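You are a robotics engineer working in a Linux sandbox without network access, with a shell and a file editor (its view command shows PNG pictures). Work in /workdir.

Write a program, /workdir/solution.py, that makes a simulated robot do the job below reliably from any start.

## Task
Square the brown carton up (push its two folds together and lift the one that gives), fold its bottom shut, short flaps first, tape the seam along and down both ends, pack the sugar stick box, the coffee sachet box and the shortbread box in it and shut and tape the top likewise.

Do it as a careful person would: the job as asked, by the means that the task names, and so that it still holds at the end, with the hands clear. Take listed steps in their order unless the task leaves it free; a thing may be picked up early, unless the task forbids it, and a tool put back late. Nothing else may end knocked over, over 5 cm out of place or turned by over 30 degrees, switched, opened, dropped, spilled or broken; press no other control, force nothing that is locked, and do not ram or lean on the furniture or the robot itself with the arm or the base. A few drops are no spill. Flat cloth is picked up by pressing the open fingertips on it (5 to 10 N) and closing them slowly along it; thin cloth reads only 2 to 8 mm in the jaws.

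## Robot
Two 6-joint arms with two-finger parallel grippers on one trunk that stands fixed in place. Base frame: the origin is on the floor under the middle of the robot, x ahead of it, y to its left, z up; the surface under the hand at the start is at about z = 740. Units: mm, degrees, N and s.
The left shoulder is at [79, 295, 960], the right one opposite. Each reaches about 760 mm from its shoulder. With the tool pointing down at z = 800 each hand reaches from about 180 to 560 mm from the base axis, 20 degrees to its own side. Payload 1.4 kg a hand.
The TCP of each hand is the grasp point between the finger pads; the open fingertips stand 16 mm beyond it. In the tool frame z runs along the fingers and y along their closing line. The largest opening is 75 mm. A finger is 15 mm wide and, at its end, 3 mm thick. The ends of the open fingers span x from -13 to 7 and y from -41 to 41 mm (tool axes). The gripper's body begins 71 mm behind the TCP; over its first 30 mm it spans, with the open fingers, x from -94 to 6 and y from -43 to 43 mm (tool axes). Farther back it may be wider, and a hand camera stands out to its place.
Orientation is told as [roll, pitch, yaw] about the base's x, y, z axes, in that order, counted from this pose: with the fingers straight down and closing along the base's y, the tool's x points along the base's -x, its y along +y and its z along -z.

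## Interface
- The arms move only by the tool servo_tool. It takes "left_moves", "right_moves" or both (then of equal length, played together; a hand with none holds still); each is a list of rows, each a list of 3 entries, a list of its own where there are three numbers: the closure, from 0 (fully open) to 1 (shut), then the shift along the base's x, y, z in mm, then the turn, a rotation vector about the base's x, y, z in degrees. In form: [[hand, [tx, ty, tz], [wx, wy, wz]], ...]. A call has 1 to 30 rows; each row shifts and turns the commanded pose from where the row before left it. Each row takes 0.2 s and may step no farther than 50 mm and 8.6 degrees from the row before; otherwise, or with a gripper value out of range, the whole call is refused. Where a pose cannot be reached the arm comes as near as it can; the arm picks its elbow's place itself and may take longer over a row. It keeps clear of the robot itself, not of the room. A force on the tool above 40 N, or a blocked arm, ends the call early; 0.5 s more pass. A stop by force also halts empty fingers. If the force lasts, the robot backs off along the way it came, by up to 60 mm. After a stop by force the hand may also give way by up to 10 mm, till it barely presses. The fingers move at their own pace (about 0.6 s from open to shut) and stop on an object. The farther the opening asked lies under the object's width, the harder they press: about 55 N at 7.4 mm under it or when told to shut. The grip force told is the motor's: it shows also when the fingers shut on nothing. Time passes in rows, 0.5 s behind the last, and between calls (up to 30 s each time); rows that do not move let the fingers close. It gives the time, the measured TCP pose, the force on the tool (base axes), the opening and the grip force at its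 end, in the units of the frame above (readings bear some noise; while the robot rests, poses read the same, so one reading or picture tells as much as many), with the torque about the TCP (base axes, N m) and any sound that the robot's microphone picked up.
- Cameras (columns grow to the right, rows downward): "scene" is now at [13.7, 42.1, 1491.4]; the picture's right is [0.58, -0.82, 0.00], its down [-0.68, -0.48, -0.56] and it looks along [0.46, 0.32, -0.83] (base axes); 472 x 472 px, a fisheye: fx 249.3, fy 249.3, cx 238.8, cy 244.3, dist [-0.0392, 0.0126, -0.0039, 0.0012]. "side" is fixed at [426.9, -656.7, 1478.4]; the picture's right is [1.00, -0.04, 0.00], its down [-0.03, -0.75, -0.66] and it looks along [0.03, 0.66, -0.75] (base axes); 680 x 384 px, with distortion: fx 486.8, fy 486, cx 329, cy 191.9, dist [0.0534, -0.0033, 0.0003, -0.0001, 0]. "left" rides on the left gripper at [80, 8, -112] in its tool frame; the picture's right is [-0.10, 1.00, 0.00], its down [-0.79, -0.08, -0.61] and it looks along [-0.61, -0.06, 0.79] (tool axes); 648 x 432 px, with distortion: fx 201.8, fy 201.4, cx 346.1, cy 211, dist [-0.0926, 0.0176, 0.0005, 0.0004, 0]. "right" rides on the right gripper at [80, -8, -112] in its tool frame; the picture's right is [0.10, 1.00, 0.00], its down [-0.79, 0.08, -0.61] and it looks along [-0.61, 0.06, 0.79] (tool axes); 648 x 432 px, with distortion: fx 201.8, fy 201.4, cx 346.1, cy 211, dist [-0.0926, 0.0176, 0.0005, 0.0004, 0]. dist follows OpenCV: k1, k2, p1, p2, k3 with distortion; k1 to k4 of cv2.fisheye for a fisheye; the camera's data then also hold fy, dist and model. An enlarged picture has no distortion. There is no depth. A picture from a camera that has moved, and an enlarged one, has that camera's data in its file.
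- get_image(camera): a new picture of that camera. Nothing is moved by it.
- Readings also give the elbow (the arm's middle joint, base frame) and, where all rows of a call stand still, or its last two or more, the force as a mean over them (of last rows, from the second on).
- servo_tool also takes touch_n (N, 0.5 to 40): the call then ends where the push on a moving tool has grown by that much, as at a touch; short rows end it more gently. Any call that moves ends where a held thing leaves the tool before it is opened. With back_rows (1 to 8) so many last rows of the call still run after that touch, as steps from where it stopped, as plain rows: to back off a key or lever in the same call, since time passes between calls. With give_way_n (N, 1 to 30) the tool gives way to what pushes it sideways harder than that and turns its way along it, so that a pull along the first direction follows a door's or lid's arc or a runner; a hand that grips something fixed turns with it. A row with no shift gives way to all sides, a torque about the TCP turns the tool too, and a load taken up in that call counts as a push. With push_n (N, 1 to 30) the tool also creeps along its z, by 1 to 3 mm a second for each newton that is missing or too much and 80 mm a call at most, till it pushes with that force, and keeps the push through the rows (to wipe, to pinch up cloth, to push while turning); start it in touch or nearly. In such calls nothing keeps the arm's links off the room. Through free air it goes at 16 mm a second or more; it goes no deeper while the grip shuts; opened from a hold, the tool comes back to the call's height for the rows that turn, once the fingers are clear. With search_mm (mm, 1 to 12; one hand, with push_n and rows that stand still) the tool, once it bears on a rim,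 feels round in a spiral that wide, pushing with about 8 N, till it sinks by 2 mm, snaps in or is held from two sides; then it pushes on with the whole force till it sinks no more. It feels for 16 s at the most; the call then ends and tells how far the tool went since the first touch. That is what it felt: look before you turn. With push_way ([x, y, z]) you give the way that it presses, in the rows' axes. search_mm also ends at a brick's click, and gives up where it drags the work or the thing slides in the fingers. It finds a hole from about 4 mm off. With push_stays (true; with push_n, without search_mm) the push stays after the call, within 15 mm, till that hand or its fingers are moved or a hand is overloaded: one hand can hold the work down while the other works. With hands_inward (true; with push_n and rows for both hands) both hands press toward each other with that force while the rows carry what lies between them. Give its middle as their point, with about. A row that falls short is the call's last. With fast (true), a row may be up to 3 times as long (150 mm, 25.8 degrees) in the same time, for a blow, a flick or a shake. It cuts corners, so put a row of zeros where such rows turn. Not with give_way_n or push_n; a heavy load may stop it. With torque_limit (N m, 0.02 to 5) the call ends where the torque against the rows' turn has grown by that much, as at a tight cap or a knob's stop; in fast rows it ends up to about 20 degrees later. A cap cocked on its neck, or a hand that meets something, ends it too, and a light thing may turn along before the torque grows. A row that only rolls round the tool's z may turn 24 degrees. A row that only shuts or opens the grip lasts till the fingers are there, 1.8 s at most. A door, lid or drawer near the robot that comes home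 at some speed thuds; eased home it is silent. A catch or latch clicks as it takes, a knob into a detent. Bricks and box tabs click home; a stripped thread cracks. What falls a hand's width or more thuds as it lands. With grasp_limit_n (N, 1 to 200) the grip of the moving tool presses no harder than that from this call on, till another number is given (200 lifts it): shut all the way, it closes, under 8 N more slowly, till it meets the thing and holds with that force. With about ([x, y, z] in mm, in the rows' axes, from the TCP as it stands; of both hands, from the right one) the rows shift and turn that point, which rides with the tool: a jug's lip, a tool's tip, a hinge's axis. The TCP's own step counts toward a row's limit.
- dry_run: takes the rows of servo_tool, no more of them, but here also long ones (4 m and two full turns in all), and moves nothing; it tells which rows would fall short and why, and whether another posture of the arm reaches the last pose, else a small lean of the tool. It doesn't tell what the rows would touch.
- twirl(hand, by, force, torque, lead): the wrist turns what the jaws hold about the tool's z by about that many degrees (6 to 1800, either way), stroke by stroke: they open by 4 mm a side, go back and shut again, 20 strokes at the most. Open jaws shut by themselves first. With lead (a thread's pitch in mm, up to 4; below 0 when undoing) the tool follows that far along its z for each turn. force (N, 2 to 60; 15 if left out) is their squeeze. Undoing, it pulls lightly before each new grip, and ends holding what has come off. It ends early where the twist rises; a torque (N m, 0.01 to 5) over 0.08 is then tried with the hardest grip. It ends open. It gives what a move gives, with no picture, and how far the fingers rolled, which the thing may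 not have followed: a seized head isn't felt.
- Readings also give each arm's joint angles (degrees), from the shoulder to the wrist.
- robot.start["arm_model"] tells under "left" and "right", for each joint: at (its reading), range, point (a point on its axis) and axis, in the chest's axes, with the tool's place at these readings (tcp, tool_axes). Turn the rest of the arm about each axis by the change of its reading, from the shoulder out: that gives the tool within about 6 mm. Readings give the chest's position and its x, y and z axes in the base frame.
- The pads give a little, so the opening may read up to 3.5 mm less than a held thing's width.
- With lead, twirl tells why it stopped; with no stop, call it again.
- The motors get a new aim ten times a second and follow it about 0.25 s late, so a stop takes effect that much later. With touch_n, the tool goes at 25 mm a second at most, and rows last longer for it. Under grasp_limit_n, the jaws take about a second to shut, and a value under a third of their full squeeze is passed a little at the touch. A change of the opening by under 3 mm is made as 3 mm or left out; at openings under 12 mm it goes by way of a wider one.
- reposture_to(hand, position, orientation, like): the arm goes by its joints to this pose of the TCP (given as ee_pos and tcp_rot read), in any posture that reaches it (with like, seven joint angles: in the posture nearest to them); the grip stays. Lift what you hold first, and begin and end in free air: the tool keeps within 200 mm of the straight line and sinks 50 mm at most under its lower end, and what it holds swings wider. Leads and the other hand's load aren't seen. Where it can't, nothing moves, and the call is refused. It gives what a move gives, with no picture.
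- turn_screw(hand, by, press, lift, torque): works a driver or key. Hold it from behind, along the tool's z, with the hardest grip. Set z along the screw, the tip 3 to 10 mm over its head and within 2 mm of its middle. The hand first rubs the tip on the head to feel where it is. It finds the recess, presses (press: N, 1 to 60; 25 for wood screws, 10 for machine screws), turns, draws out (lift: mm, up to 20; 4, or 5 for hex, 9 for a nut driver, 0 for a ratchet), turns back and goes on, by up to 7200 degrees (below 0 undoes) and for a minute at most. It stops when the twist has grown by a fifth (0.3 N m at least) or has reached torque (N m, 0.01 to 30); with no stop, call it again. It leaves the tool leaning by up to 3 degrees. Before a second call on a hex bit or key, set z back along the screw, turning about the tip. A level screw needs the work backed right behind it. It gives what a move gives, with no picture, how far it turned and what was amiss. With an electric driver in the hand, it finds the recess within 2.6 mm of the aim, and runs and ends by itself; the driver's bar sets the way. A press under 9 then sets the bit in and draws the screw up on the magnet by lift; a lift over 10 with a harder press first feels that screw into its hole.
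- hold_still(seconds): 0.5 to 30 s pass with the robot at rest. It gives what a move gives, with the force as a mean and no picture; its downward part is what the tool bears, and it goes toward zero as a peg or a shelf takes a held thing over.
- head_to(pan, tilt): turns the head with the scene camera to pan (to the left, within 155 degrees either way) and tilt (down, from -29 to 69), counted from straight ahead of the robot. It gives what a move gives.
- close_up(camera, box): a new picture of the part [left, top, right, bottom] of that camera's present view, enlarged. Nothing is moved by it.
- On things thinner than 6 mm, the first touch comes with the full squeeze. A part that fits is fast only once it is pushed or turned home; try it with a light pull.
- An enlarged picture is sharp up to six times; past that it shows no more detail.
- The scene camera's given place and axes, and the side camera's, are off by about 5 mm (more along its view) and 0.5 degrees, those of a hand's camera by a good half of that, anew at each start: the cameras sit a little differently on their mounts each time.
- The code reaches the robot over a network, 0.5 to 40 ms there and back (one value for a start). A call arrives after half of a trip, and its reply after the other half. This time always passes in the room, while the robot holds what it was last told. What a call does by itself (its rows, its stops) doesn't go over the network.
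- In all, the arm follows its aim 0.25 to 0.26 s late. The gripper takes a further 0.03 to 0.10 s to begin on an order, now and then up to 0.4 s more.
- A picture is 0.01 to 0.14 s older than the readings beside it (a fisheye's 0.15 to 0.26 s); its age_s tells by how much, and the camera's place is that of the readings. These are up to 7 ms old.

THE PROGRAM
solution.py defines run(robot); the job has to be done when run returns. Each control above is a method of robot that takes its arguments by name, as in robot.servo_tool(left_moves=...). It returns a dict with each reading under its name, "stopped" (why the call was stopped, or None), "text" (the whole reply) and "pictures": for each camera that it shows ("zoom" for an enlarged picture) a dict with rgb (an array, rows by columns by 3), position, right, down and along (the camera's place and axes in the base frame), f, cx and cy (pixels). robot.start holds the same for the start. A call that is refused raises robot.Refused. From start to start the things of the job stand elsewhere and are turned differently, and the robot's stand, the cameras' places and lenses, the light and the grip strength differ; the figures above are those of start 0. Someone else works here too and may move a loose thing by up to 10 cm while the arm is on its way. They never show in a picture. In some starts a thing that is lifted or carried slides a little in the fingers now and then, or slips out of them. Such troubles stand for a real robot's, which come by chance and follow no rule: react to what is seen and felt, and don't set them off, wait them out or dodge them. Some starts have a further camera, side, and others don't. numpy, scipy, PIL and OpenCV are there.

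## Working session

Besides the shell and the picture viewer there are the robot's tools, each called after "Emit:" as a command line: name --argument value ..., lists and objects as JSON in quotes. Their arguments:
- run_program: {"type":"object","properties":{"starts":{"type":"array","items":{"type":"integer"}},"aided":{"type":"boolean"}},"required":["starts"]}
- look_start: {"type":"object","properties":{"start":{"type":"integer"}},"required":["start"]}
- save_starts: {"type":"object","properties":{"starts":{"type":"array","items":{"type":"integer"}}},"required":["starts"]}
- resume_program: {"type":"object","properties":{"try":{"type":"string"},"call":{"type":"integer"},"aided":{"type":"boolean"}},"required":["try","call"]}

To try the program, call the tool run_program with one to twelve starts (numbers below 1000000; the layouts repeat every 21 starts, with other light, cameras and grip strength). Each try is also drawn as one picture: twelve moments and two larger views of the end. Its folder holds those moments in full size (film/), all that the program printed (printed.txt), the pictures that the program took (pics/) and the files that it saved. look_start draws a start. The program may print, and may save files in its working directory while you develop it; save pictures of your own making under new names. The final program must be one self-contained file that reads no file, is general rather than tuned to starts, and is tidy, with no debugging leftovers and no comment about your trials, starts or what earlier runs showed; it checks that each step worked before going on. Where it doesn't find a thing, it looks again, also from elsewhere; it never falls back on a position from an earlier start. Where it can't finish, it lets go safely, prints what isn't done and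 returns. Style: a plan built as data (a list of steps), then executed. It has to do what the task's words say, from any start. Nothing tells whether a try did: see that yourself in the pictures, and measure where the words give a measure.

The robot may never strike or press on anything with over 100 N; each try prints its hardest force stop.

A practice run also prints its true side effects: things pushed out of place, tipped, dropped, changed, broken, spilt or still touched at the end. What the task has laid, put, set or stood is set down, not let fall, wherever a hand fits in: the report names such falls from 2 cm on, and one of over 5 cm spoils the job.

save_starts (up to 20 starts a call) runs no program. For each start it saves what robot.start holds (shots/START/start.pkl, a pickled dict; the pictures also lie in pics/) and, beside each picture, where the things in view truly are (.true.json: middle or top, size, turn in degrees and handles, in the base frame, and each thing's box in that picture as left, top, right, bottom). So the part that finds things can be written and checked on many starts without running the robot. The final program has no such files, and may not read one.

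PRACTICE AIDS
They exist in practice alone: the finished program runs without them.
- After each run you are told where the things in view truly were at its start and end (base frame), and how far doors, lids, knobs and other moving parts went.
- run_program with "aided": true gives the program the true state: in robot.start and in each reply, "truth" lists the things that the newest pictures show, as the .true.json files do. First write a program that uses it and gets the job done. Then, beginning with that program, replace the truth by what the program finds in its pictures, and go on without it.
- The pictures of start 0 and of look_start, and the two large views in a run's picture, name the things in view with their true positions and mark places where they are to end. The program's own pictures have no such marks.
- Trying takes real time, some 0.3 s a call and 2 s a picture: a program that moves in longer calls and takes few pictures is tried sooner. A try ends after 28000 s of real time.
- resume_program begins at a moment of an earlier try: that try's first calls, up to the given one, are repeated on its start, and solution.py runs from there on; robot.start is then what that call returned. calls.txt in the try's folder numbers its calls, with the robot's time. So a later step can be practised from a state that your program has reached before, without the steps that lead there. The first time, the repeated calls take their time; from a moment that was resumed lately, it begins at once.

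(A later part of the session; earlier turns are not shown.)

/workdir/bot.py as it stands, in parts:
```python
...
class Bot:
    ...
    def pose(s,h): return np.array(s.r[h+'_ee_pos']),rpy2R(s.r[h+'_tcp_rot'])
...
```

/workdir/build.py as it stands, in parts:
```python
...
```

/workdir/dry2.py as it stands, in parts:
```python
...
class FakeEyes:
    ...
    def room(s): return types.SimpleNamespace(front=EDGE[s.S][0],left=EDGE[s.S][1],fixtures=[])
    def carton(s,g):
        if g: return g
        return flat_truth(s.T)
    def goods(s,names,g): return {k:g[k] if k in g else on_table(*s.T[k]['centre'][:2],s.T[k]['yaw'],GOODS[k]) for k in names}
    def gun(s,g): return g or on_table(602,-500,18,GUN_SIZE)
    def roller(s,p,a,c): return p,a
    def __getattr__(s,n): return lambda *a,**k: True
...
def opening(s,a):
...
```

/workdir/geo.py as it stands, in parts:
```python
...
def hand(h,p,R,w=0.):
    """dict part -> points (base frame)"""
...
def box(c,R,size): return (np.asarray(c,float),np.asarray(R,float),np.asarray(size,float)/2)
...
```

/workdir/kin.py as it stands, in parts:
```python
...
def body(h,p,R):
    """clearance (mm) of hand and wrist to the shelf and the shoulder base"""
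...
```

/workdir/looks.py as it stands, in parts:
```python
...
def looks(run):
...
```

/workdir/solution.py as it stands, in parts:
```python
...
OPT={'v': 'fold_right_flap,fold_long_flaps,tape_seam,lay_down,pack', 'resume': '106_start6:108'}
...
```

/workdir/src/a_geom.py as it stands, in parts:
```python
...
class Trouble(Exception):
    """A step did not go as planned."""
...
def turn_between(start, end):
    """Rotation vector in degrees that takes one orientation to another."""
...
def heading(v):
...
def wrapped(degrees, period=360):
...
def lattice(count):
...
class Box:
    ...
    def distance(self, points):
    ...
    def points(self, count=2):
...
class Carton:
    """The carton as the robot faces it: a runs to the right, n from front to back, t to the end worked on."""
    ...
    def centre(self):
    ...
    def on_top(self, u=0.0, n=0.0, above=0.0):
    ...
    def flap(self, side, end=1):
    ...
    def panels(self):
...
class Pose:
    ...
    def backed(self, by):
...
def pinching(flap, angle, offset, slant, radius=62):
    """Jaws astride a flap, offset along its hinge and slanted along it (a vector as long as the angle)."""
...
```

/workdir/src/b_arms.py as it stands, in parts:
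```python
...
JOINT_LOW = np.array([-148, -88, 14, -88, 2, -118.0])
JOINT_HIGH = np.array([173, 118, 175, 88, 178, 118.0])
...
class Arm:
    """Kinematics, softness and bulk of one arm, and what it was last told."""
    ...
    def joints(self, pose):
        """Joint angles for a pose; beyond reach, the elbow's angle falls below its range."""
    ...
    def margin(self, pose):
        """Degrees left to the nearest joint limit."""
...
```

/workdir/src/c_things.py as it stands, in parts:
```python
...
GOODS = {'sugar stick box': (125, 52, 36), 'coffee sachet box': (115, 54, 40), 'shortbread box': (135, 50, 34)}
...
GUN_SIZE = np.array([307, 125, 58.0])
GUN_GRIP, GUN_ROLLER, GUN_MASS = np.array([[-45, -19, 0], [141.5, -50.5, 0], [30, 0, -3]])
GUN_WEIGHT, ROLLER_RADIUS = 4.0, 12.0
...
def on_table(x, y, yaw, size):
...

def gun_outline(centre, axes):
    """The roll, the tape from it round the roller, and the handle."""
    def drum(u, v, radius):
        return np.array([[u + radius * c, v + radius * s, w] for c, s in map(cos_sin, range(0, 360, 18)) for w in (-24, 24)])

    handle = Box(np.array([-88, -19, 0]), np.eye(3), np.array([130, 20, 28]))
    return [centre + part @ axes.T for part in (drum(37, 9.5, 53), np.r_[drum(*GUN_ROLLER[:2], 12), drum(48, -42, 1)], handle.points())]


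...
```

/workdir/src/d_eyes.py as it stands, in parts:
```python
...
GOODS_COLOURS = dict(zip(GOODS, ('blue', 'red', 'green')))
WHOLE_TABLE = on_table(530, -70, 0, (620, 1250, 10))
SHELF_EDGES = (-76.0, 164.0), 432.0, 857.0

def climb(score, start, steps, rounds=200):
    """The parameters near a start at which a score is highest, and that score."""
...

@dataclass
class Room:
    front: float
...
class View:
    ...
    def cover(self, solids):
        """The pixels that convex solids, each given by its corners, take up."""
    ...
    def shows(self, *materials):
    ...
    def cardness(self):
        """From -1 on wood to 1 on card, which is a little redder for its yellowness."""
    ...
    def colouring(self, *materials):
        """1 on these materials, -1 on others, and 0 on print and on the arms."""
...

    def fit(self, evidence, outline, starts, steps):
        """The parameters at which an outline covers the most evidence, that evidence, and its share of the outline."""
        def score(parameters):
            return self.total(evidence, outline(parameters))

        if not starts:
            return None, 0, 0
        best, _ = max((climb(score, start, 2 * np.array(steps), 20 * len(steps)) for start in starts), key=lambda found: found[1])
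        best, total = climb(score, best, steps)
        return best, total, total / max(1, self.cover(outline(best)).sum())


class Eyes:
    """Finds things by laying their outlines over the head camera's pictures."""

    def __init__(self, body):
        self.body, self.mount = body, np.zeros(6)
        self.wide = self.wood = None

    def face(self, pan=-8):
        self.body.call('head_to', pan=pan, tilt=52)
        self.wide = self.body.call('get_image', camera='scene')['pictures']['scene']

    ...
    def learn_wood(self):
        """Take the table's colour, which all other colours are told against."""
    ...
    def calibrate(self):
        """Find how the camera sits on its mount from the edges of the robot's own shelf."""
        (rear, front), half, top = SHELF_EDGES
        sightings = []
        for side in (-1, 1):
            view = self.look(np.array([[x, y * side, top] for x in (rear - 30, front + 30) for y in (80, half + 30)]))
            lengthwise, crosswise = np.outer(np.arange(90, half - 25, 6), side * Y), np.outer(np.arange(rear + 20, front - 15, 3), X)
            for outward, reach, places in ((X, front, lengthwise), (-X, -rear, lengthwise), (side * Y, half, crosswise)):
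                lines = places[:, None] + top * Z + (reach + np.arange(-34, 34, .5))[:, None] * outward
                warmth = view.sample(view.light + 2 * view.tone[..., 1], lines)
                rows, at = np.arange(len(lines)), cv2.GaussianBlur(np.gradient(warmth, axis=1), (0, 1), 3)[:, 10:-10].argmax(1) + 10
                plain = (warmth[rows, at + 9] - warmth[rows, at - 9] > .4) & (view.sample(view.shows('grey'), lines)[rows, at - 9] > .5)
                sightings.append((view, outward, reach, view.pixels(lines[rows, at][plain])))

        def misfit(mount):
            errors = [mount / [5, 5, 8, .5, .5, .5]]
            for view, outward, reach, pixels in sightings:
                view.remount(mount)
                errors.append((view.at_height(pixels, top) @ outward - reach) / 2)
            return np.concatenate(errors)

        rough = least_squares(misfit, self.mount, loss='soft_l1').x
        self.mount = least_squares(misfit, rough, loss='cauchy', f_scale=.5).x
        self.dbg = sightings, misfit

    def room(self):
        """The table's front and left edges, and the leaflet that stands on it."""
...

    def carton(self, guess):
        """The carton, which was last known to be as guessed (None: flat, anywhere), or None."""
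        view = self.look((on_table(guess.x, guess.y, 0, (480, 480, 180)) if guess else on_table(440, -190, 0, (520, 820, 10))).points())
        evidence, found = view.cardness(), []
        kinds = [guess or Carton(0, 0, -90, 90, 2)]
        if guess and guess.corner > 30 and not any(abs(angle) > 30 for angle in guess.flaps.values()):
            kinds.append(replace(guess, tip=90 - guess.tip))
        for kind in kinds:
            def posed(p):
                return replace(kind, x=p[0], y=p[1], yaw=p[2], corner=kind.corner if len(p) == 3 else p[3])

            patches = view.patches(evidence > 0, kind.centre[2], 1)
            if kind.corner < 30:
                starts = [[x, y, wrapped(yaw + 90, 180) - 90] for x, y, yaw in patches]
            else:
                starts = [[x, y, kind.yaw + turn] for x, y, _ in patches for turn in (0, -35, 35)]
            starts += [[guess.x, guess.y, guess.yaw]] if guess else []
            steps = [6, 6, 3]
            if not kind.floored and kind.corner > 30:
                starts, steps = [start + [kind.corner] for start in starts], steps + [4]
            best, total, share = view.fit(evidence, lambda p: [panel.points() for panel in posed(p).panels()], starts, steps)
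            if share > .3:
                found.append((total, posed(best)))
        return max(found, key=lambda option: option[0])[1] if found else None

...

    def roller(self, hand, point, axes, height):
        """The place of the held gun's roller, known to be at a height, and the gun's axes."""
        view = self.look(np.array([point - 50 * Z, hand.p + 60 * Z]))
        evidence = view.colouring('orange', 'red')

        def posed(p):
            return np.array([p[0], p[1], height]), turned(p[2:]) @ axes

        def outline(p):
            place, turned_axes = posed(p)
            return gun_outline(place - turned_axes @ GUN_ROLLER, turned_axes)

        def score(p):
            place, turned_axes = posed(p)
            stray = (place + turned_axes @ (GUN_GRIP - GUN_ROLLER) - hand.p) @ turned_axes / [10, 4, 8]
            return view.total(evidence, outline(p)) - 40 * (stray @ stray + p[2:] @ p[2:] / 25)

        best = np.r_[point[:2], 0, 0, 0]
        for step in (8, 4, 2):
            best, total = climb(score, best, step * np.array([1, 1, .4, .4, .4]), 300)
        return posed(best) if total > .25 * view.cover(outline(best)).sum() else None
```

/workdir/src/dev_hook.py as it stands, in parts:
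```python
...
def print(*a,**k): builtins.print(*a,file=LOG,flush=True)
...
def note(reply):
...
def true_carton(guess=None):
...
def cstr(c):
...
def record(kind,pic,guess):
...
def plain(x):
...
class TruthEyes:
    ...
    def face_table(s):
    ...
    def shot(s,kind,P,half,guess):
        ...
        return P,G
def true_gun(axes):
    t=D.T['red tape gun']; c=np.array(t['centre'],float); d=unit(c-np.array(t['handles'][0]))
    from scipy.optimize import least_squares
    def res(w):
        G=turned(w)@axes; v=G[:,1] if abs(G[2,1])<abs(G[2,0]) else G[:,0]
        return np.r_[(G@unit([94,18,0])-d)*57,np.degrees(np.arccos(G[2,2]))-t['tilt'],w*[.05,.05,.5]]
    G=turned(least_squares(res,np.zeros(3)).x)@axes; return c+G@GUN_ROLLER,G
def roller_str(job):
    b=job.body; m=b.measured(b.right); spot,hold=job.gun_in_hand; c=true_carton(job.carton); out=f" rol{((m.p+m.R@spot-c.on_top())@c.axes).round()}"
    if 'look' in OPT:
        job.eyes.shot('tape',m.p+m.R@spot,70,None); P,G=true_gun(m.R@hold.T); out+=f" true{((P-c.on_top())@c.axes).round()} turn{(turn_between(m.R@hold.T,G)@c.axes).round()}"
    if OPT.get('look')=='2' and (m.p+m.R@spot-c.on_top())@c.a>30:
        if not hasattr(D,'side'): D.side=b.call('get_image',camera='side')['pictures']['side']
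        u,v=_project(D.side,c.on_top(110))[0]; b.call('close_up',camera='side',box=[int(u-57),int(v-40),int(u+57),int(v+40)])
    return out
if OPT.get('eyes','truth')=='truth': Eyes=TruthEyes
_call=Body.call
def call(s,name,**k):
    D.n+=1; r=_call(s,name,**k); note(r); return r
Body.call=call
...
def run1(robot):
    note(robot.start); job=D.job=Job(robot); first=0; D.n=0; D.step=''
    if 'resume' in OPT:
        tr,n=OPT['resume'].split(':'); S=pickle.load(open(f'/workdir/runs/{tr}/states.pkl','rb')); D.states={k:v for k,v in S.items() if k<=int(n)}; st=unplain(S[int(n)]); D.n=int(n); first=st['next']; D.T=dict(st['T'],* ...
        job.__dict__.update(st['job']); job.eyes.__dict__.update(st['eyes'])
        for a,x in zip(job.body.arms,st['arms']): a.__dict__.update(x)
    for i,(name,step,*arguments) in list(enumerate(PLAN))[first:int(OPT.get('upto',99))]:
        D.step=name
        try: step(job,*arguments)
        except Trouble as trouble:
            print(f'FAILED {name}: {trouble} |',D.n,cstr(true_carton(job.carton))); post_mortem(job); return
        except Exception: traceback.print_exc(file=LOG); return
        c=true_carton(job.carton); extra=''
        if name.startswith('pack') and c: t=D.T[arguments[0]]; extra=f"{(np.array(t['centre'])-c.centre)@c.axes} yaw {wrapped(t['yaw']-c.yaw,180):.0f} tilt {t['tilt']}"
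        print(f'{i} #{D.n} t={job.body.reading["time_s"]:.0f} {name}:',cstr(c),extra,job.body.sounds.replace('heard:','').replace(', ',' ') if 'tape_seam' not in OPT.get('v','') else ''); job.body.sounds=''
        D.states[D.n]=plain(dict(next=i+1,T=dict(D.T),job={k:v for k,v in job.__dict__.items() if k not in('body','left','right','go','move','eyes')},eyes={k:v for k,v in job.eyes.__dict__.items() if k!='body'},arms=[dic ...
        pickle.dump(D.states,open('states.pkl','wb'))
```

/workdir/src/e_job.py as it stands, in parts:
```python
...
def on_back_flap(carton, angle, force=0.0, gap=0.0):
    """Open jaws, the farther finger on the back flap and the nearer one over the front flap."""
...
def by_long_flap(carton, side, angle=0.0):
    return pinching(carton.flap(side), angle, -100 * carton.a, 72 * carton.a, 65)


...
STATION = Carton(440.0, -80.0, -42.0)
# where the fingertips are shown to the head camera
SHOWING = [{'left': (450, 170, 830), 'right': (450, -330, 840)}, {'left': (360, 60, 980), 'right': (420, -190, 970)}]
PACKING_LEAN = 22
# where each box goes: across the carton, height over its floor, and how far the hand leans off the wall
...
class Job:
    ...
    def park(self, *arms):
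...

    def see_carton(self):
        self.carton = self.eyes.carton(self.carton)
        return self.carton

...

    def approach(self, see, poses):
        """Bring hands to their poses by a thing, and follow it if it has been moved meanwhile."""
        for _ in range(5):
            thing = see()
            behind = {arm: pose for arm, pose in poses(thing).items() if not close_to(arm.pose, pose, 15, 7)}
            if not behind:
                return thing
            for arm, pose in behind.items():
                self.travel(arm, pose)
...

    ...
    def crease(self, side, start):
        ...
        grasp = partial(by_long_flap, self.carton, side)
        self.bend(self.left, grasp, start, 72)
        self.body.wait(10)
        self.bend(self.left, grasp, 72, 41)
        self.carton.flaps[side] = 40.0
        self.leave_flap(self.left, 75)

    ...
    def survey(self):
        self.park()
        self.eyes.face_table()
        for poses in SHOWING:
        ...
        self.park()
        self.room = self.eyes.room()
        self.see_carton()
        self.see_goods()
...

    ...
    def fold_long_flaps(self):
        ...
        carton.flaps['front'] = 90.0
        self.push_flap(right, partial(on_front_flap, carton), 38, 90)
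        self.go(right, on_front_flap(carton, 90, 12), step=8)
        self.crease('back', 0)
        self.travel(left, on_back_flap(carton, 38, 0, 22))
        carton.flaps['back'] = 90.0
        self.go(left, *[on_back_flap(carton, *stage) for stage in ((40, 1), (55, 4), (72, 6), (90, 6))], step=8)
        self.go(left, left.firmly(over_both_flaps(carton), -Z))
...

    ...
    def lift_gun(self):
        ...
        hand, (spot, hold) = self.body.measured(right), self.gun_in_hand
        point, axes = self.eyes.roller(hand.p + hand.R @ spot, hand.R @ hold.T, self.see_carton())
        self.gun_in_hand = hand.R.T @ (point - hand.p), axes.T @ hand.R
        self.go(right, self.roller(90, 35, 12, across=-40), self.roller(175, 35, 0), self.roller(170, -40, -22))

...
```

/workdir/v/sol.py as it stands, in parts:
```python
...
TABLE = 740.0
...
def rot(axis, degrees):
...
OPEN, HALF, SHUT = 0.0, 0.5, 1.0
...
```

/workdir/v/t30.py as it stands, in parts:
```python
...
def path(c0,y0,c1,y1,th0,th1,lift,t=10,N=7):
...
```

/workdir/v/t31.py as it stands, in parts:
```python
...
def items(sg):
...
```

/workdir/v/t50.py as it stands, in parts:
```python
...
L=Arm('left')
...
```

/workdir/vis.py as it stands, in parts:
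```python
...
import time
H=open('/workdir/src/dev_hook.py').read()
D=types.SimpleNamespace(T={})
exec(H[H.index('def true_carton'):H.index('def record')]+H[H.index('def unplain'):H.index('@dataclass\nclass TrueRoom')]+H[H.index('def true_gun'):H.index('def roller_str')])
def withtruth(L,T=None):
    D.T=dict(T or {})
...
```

View /workdir/v/a.png

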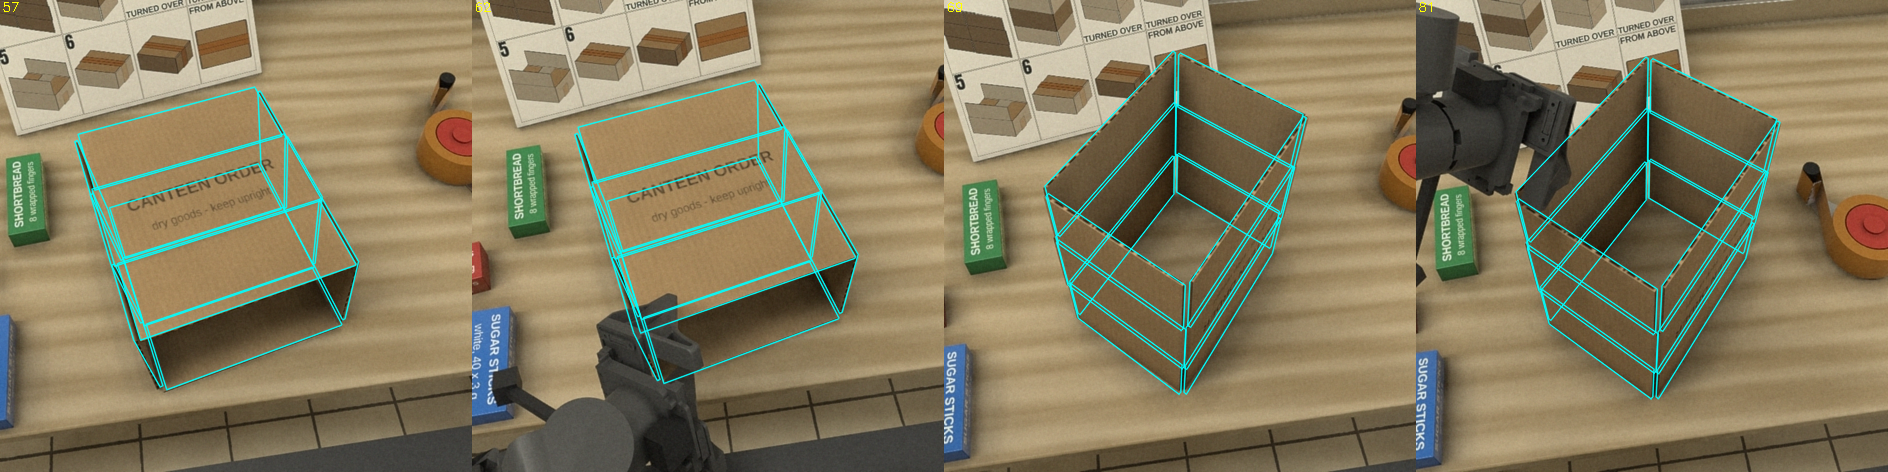

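```bash
cd /workdir; python3 - <<'E'
s=open('src/d_eyes.py').read()
a=s.index("    def fit(self, evidence"); b=s.index("class Eyes:")
s=s[:a]+'''    def fit(self, evidence, outline, starts, steps, guess=None):
        """The parameters at which an outline covers the most evidence, and that evidence; None if it is too little.

        A guess stands as long as the picture shows nothing against it."""
        def score(parameters):
            return self.total(evidence, outline(parameters))

        tries = [climb(score, start, 2 * np.array(steps), 20 * len(steps)) for start in starts + [guess] if start is not None]
        if not tries:
            return None, 0
        best, total = climb(score, max(tries, key=lambda found: found[1])[0], steps)
        area = self.cover(outline(best)).sum()
        if total > .25 * area:
            return best, total
        if guess is not None and self.total(1.0 * self.hidden, outline(guess)) > .5 * area and score(guess) > -.05 * area:
            return guess, 0
        return None, 0


'''+s[b:]
a=s.index("    def carton(self, guess):"); b=s.index("    def roller(")
s=s[:a]+'''    def carton(self, guess, anywhere):
        """The carton, which is flat if there is no guess. An open one may have been tipped over or stood up."""
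        view = self.look((WHOLE_TABLE if anywhere else on_table(guess.x, guess.y, 0, (480, 480, 180))).points())
        evidence, found = view.cardness(), []
        kinds = [guess or Carton(0, 0, -90, 90, 2)]
        if guess and guess.corner > 30 and max(guess.flaps.values()) < 30:
            kinds.append(replace(guess, tip=90 - guess.tip))
        for kind in kinds:
            names = ['x', 'y', 'yaw'] + ['corner'] * (kind.corner > 30 and not kind.floored)

            def posed(parameters):
                return replace(kind, **dict(zip(names, map(float, parameters))))

            patches = view.patches(evidence > 0, kind.centre[2], 1)
            if kind.corner < 30:
                starts = [[x, y, wrapped(yaw + 90, 180) - 90] for x, y, yaw in patches]
            else:
                starts = [[x, y, kind.yaw + turn, 90][:len(names)] for x, y, _ in patches for turn in (0, -35, 35)]
            best, total = view.fit(evidence, lambda p: [panel.points() for panel in posed(p).panels()], starts,
                                   (6, 6, 3, 4)[:len(names)], [getattr(kind, name) for name in names] if kind is guess else None)
            if best is not None:
                found.append((total, posed(best)))
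        return max(found, key=lambda option: option[0])[1] if found else None

    def goods(self, guesses, anywhere):
        """The named boxes, lying on the table, if all of them are found."""
        view = self.look(GOODS_SIDE.points() if anywhere else
                         np.concatenate([on_table(*box.centre[:2], 0, (340, 340, 40)).points() for box in guesses.values()]))
        goods, side = {}, view.cover([GOODS_SIDE.points()])
        for name, guess in guesses.items():
            evidence, size = view.colouring(GOODS_COLOURS[name]) * side, GOODS[name]
            best, _ = view.fit(evidence, lambda p: [on_table(*p, size).points()], view.patches(evidence > 0, TABLE + size[2] / 2),
                               (3, 3, 4), guess and place_of(guess))
            if best is None:
                return None
            goods[name] = on_table(*best, size)
        return goods

    def gun(self, guess, anywhere):
        """The gun, lying on the table."""
        view = self.look((WHOLE_TABLE if anywhere else on_table(*guess.centre[:2], 0, (440, 440, 50))).points())
        evidence = view.colouring('orange', 'red')

        def outline(parameters):
            gun = on_table(*parameters, GUN_SIZE)
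            return gun_outline(gun.centre, gun.axes)

        starts = [[*(np.array([x, y, 0]) - rot(Z, yaw) @ GUN_ROLL)[:2], yaw]
                  for x, y, _ in view.patches(view.shows('orange'), TABLE + GUN_SIZE[2] / 2) for yaw in range(-180, 180, 20)]
        starts.sort(key=lambda start: -view.total(evidence, outline(start)))
        best, _ = view.fit(evidence, outline, starts[:3], (4, 4, 4), guess and place_of(guess))
        return None if best is None else on_table(*best, GUN_SIZE)

'''+s[b:]
s=s.replace("SHELF_EDGES =","GOODS_SIDE = on_table(520, 150, 0, (660, 900, 60))\nSHELF_EDGES =")
s=s.replace("        self.dbg = sightings, misfit\n","")
s=s.replace("def face(self, pan=-8):","def face(self, pan):")
open('src/d_eyes.py','w').write(s)

s=open('src/c_things.py').read()
s=s.replace("GUN_GRIP, GUN_ROLLER, GUN_MASS = np.array([[-45, -19, 0], [141.5, -50.5, 0], [30, 0, -3]])","GUN_GRIP, GUN_ROLL, GUN_ROLLER, GUN_MASS = np.array([[-45, -19, 0], [37, 9.5, 0], [141.5, -50.5, 0], [30, 0, -3]])")
s=s.replace("drum(37, 9.5, 53)","drum(*GUN_ROLL[:2], 53)")
s=s.replace('''def gun_outline(''','''def place_of(box):
    return [*box.centre[:2], heading(box.axes[:, 0])]


def gun_outline(''')
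open('src/c_things.py','w').write(s)

s=open('src/e_job.py').read()
a=s.index("    def see_carton(self):"); b=s.index("    def approach(")
s=s[:a]+'''    def idle(self, arm):
        return not arm.pose.wrench.any() and not (arm.aim.grip == SHUT and self.body.opening(arm) > 1.2)

    def search(self, what, see, known):
        """What a look finds. Failing that, look all over the table and from elsewhere, idle hands out of the way."""
        thing = see(not known)
        for pan in (FACING, FACING + 25, FACING - 25):
            if thing is not None:
                return thing
            for arm in filter(self.idle, self.body.arms):
                self.park(arm)
            self.eyes.face(pan)
            thing = see(True)
            if pan != FACING:
                self.eyes.face(FACING)
        if thing is None:
            raise Trouble(f'the {what} is not to be seen')
        return thing

    def see_carton(self):
        self.carton = self.search('carton', partial(self.eyes.carton, self.carton), self.carton)
        return self.carton

    def see_gun(self):
        self.gun = self.search('tape gun', partial(self.eyes.gun, self.gun), self.gun)
        return self.gun

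    def see_goods(self):
        guesses = {name: self.goods.get(name) for name in GOODS if name not in self.packed}
        self.goods = self.search(' or '.join(guesses), partial(self.eyes.goods, guesses), all(guesses.values()))
        return self.goods

'''+s[b:]
a=s.index("        self.eyes.face_table()"); b=s.index("        self.room = self.eyes.room()")
s=s[:a]+'''        self.eyes.face(FACING)
        self.eyes.learn_wood()
        self.eyes.calibrate()
'''+s[b:]
a=s.index("# where the fingertips are shown"); b=s.index("PACKING_LEAN = 22")
s=s[:a]+"FACING = -8\n"+s[b:]
s=s.replace('''        point, axes = self.eyes.roller(hand.p + hand.R @ spot, hand.R @ hold.T, self.see_carton())
''','''        seen = self.eyes.roller(hand, hand.p + hand.R @ spot, hand.R @ hold.T, self.see_carton().on_top(above=ROLLER_RADIUS)[2])
        if seen is None:
            raise Trouble('the roller is not to be seen on the carton')
        point, axes = seen
''')
open('src/e_job.py','w').write(s)

s=open('src/dev_hook.py').read()
a=s.index("@dataclass\nclass TrueRoom"); b=s.index("def true_gun(")
s=s[:a]+'''#EYES
def fresh(k): return D.T.get(k,{}).get('n',-9)>=D.n-1
_look=Eyes.look
def look(s,points):
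    v=_look(s,points); f=sys._getframe(1); kind=f.f_code.co_name; L=f.f_locals
    record(kind,D.last['pictures']['zoom'],[L.get(k) for k in ('point','axes','height')] if kind=='roller' else L.get('guess',L.get('guesses'))); D.looks[-1].update(mount=s.mount,wood=s.wood,anywhere=L.get('anywhere')); return v
Eyes.look=look
def spy(name,report):
    f=getattr(Eyes,name)
    def g(s,*a):
        r=f(s,*a); D.looks[-1]['result']=plain(r)
        try: t='NOT SEEN' if r is None and name!='calibrate' else report(s,r,*a)
        except Exception as e: t=f'? {e!r}'
        if t: print('   see',D.n,name,t)
        return r
    setattr(Eyes,name,g)
def rep_carton(s,c,g,any):
    t=true_carton(g); moved=g and (np.hypot(c.x-g.x,c.y-g.y)>40 or c.tip!=g.tip)
    if t is None or not fresh('back wall'): return f'moved {cstr(g)} -> {cstr(c)}' if moved else ''
    e=np.array([c.x-t.x,c.y-t.y,c.yaw-t.yaw,c.corner-t.corner])
    if moved or (abs(e)>[6,6,3,8]).any() or abs(c.tip-t.tip)>20: return f'{"moved "+cstr(g)+" -> " if moved else ""}{cstr(c)} TRUE {cstr(t)}'
def berr(b,k,per): return np.r_[b.centre[:2]-D.T[k]['centre'][:2],wrapped(heading(b.axes[:,0])-D.T[k]['yaw'],per)]
def rep_goods(s,G,g,any):
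    return ' '.join(f'{k[:3]} {berr(b,k,180)}' for k,b in G.items() if fresh(k) and abs(berr(b,k,180)).max()>6)+' '.join(f' {k[:3]} moved {(b.centre-g[k].centre)[:2]}' for k,b in G.items() if g[k] and np.linalg.norm(b.centre-g[k].centre)>25)
def rep_gun(s,b,g,any):
    k='red tape gun'; return (f'err {berr(b,k,360)}' if fresh(k) and abs(berr(b,k,360)).max()>6 else '')+(f' moved {(b.centre-g.centre)[:2]}' if g and np.linalg.norm(b.centre-g.centre)>30 else '')
def rep_roller(s,r,hand,point,axes,h):
    A=D.job.carton.axes; out=f'seen-read {(r[0]-point)@A} turn {turn_between(axes,r[1])@A}'
    if fresh('red tape gun'): P,G=true_gun(axes); out+=f' err {(r[0]-P)@A}'
    return out
spy('carton',rep_carton); spy('goods',rep_goods); spy('gun',rep_gun); spy('roller',rep_roller); spy('calibrate',lambda s,r:f'{s.mount[:3]} {s.mount[3:].round(2).tolist()}')
spy('room',lambda s,r:f'{r.front} {r.left} {[(f.centre[:2],f.size[1]) for f in r.fixtures]}')
'''+s[b:]
s=s.replace("if OPT.get('eyes','truth')=='truth': Eyes=TruthEyes\n","")
s=s.replace("D.n+=1; r=_call(s,name,**k); note(r); return r","D.n+=1; r=D.last=_call(s,name,**k); note(r); return r")
s=s.replace("job.eyes.shot('tape',m.p+m.R@spot,70,None);","job.eyes.look(m.p+m.R@spot+lattice(2)*250);")
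s=s.replace('''        try: step(job,*arguments)''','''        try: step(job,*arguments)''')
open('src/dev_hook.py','w').write(s)
s=open('vis.py').read()
s=s.replace("H.index('@dataclass\\nclass TrueRoom')","H.index('#EYES')")
open('vis.py','w').write(s)
s=open('dry2.py').read()
s=s.replace("def carton(s,g):","def carton(s,g,any):").replace("def goods(s,names,g): return {k:g[k] if k in g else on_table(*s.T[k]['centre'][:2],s.T[k]['yaw'],GOODS[k]) for k in names}","def goods(s,g,any): return {k:g[k] or on_table(*s.T[k]['centre'][:2],s.T[k]['yaw'],GOODS[k]) for k in g}").replace("def gun(s,g):","def gun(s,g,any):").replace("def roller(s,p,a,c):","def roller(s,h,p,a,c):")
open('dry2.py','w').write(s)
E
python3 dry2.py 24 6 2>&1 | tail -22; python3 build.py dev
```

```text
6 fold the left bottom flap t=214
6 fold the right bottom flap t=276
6 fold the long bottom flaps t=328
6 take the tape gun t=361
6 tape the bottom t=411
6 lay the tape gun aside t=430
6 lay the carton down t=462
6 stand it upright t=491
    take_box:1096<pack:1178 body(2, 'left') 
    take_box:1097<pack:1178 body(2, 'left') 
6 pack the sugar stick box t=527
6 pack the coffee sachet box t=563
6 pack the shortbread box t=598
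    push_flap:1008<fold_left_flap:1374 gap(30, 'rail', 'wrist') 
    push_flap:1008<fold_left_flap:1374 gap(19, 'rail', 'wrist') 
    push_flap:1008<fold_left_flap:1374 gap(18, 'rail', 'wrist') 
    push_flap:1008<fold_left_flap:1374 gap(26, 'rail', 'wrist') 
6 fold the left top flap t=659
    fold_right_flap:1383 body(4, 'left') 
    take_flap:979<fold_right_flap:1384 body(2, 'left') 
    bend:987<crease:992 m(-5, 'left', 4, 'q3') 
6 fold the right top flap TROUBLE reach bend:987<crease:992 (-5, 'left', 4, 'q3')
```

```bash
cd /workdir; cat > v/t1.py <<'E'
import sys; sys.path.insert(0,'/workdir')
from dry2 import *
L=Arm('left')
for fl in (False,True):
    c=replace(STATION,floored=fl)
    for side in ('front','back'):
        for sl in (72,62,55):
            out=[]
            for an in (0,32,50,60,66,72):
                p=pinching(c.flap(side),an,-100*c.a,sl*c.a,65); q=L.joints(p); out.append(f'{L.margin(p):.0f}/q{np.argmin(np.minimum(q-JOINT_LOW,JOINT_HIGH-q))}/b{geo.body("left",p.p,p.R):.0f}/{L.margin(p.backed(75)):.0f}')
            print(fl,side,sl,*out)
E
python3 v/t1.py
```

```text
False front 72 44/q2/b79/36 36/q2/b76/25 31/q2/b72/18 29/q2/b70/15 24/q3/b68/13 17/q3/b67/12
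False front 62 55/q2/b100/50 44/q2/b97/37 38/q2/b91/29 36/q2/b86/25 34/q2/b84/23 28/q3/b80/21
False front 55 63/q2/b117/60 51/q2/b113/46 45/q2/b105/38 41/q2/b100/33 40/q2/b96/31 36/q3/b92/29
False back 72 41/q2/b137/32 36/q2/b121/25 33/q2/b110/21 31/q2/b106/19 26/q3/b99/18 19/q3/b81/17
False back 62 51/q2/b169/46 45/q2/b150/38 41/q2/b136/33 39/q2/b126/30 38/q2/b108/29 31/q3/b90/27
False back 55 59/q2/b185/56 53/q2/b164/49 48/q4/b149/40 41/q4/b134/31 37/q4/b115/27 34/q4/b95/24
True front 72 35/q2/b27/23 28/q2/b32/13 16/q3/b34/10 6/q3/b35/-1 1/q3/b35/-10 -5/q3/b35/-19
True front 62 43/q2/b32/35 35/q2/b40/23 32/q2/b44/19 22/q3/b45/18 14/q3/b46/12 6/q3/b47/1
True front 55 51/q2/b43/44 41/q2/b52/32 38/q2/b54/27 33/q3/b56/26 25/q3/b57/26 16/q3/b58/16
True back 72 31/q2/b105/18 28/q2/b96/14 18/q3/b61/14 9/q3/b35/4 4/q3/b17/-4 -2/q3/b-0/-12
True back 62 40/q2/b132/30 36/q2/b119/25 35/q2/b82/24 26/q3/b54/24 19/q3/b36/21 11/q3/b14/10
True back 55 47/q2/b145/40 42/q2/b121/34 41/q2/b92/33 40/q3/b62/31 32/q3/b44/27 23/q3/b26/24
```

```bash
cd /workdir; FING=1 python3 dry2.py 24 6 2>&1 | sed -n '/fold the left bottom/,/fold the long bottom/p' > /tmp/a; sed -i 's/-100 \* carton.a, 72 \* carton.a, 65)/-100 * carton.a, 60 * carton.a, 65)/' src/e_job.py; FING=1 python3 dry2.py 24 6 > /tmp/b0 2>&1; sed -n '/fold the left bottom/,/fold the long bottom/p' /tmp/b0 > /tmp/b; diff /tmp/a /tmp/b;  sed -n '/fold the left top/,$p' /tmp/b0
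```

```text
14a15,16
>     bend:987<crease:992 {'lrail/bu': -1, 'lF/bu': -1}
>     bend:987<crease:994 {'lrail/bu': -1}
16c18
< 6 fold the right bottom flap t=276
---
> 6 fold the right bottom flap t=272
28c30
< 6 fold the long bottom flaps t=328
---
> 6 fold the long bottom flaps t=323
6 fold the left top flap t=654
    shut_on_flap:972<take_flap:980 {'lF/fu': -2}
    bend:987<fold_right_flap:1385 {'rF/ru': -2}
    leave_flap:984<fold_right_flap:1386 {'rF/ru': -2}
    push_flap:1008<fold_right_flap:1390 {'lF/fu': -2}
    push_flap:1008<fold_right_flap:1390 {'lF/fu': -2}
    push_flap:1008<fold_right_flap:1390 {'lF/fu': -2}
    push_flap:1008<fold_right_flap:1390 {'lF/fu': -2}
    push_flap:1008<fold_right_flap:1390 {'lF/fu': -2}
    push_flap:1008<fold_right_flap:1390 {'lF/fu': -2}
    push_flap:1008<fold_right_flap:1390 {'lF/fu': -2}
    push_flap:1008<fold_right_flap:1390 {'rF/ru': -1, 'lF/fu': -2}
    push_flap:1018<fold_right_flap:1390 {'lF/fu': -2}
    bend:987<fold_right_flap:1392 {'lF/fu': -2}
    bend:987<crease:992 {'lrail/bu': -1, 'lF/bu': -1}
    bend:987<crease:994 {'lrail/bu': -1}
    leave_flap:984<crease:996 {'lF/fu': -1}
6 fold the right top flap t=714
    shut_on_flap:972<take_flap:980 {'lF/bu': -2}
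    push_flap:1008<fold_long_flaps:1404 {'lF/bu': -2}
    push_flap:1008<fold_long_flaps:1404 {'lF/bu': -2}
    push_flap:1008<fold_long_flaps:1404 {'lF/bu': -2}
    push_flap:1008<fold_long_flaps:1404 {'lF/bu': -2}
    push_flap:1008<fold_long_flaps:1404 {'rF/ru': -1, 'rF/fu': -1, 'lF/bu': -2}
    push_flap:1018<fold_long_flaps:1404 {'lF/bu': -2}
    fold_long_flaps:1405 {'rF/ru': -1, 'rF/fu': -1}
    leave_flap:984<crease:996 {'lF/bu': -1}
    fold_long_flaps:1409 {'lF/lu': -2, 'lF/fu': -1, 'lF/bu': -1}
    fold_long_flaps:1410 {'lF/lu': 1, 'lF/bu': 0}
6 fold the long top flaps t=766
6 take the tape gun again t=797
    tape_seam:1471 {'lF/bu': -1, 'lF/lu': -1}
6 tape the top t=847
6 lay the tape gun down t=865
6 put the tape gun back t=880
```

```bash
cd /workdir; cat > v/t1.py <<'E'
import sys; sys.path.insert(0,'/workdir')
from dry2 import *
L=Arm('left'); c=replace(STATION,floored=True,flaps=dict(left=86,right=86,front=0,back=0)); B=c.panels()[10]
for off in (100,106):
  for sl in (72,68,65,62):
    out=[]
    for an in (60,64,68,72):
        p=pinching(c.flap('front'),an,-off*c.a,sl*c.a,65); H=geo.hand('left',p.p,p.R,3); q=pinching(c.flap('back'),an,-off*c.a,sl*c.a,65)
        out.append(f'{an}: m{L.margin(p):.0f}/{L.margin(q):.0f} gap{min(B.distance(P).min() for P in H.values()):.0f} b{geo.body("left",q.p,q.R):.0f}')
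    print(off,sl,*out,sep='  ')
E
python3 v/t1.py
```

```text
100  72  60: m6/9 gap21 b35  64: m3/6 gap19 b23  68: m-1/2 gap17 b12  72: m-5/-2 gap16 b-0
100  68  60: m12/16 gap14 b43  64: m8/12 gap12 b31  68: m4/7 gap9 b18  72: m-1/3 gap8 b5
100  65  60: m17/21 gap8 b50  64: m12/17 gap8 b36  68: m8/12 gap4 b23  72: m3/7 gap2 b9
100  62  60: m22/26 gap4 b54  64: m17/22 gap2 b43  68: m12/17 gap2 b28  72: m6/11 gap-1 b14
106  72  60: m5/8 gap27 b33  64: m1/5 gap24 b22  68: m-3/1 gap22 b10  72: m-7/-3 gap21 b-2
106  68  60: m11/15 gap20 b42  64: m7/11 gap16 b29  68: m2/6 gap15 b17  72: m-2/2 gap14 b4
106  65  60: m16/20 gap14 b48  64: m11/16 gap11 b35  68: m6/11 gap9 b22  72: m2/6 gap8 b8
106  62  60: m21/26 gap8 b51  64: m16/21 gap7 b40  68: m11/16 gap3 b27  72: m5/10 gap2 b12
```

```bash
cd /workdir; python3 - <<'E'
s=open('src/e_job.py').read()
s=s.replace("-100 * carton.a, 60 * carton.a, 65)","-103 * carton.a, 68 * carton.a, 65)")
s=s.replace("start, 72)","start, 66)").replace("grasp, 72, 41)","grasp, 66, 38)").replace("self.carton.flaps[side] = 40.0","self.carton.flaps[side] = 37.0")
s=s.replace("partial(on_front_flap, carton), 38, 90)","partial(on_front_flap, carton), 36, 90)").replace("on_back_flap(carton, 38, 0, 22)","on_back_flap(carton, 36, 0, 22)").replace("((40, 1), (55, 4)","((38, 1), (55, 4)")
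open('src/e_job.py','w').write(s)
E
python3 dry2.py 24 0 2 3 4 q 2>&1 | grep -v "push_flap.*gap" | tail -30; python3 build.py dev
```

```text
    square_up:1247 err(105, 'right') 
    square_up:1247 err(118, 'right') 
    square_up:1247 err(118, 'right') 
    raise_fold:1262<square_up:1271 err(96, 'right') 
    square_up:1247 err(105, 'right') 
    square_up:1247 err(118, 'right') 
    square_up:1247 err(118, 'right') 
    raise_fold:1262<square_up:1271 err(96, 'right') 
    carry sugar stick box [438. 166.] -> [445. 175.] 0
    carry shortbread box [648. 229.] -> [595. 225.] -45
    square_up:1247 err(111, 'right') 
    square_up:1247 err(125, 'right') 
    square_up:1247 err(125, 'right') 
    raise_fold:1262<square_up:1271 err(102, 'right') 
    carry sugar stick box [353.  84.] -> [395. 150.] 45
    carry shortbread box [474.  52.] -> [520. 100.] -45
    square_up:1247 err(114, 'right') 
    square_up:1247 err(128, 'right') 
    square_up:1247 err(128, 'right') 
    raise_fold:1262<square_up:1271 err(104, 'right') 
Traceback (most recent call last):
  File "/workdir/dry2.py", line 114, in <module>
    for S in sys.argv[2:]: run(int(S),int(sys.argv[1]),len(sys.argv)>3)
                               ~~~^^^
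ValueError: invalid literal for int() with base 10: 'q'
```

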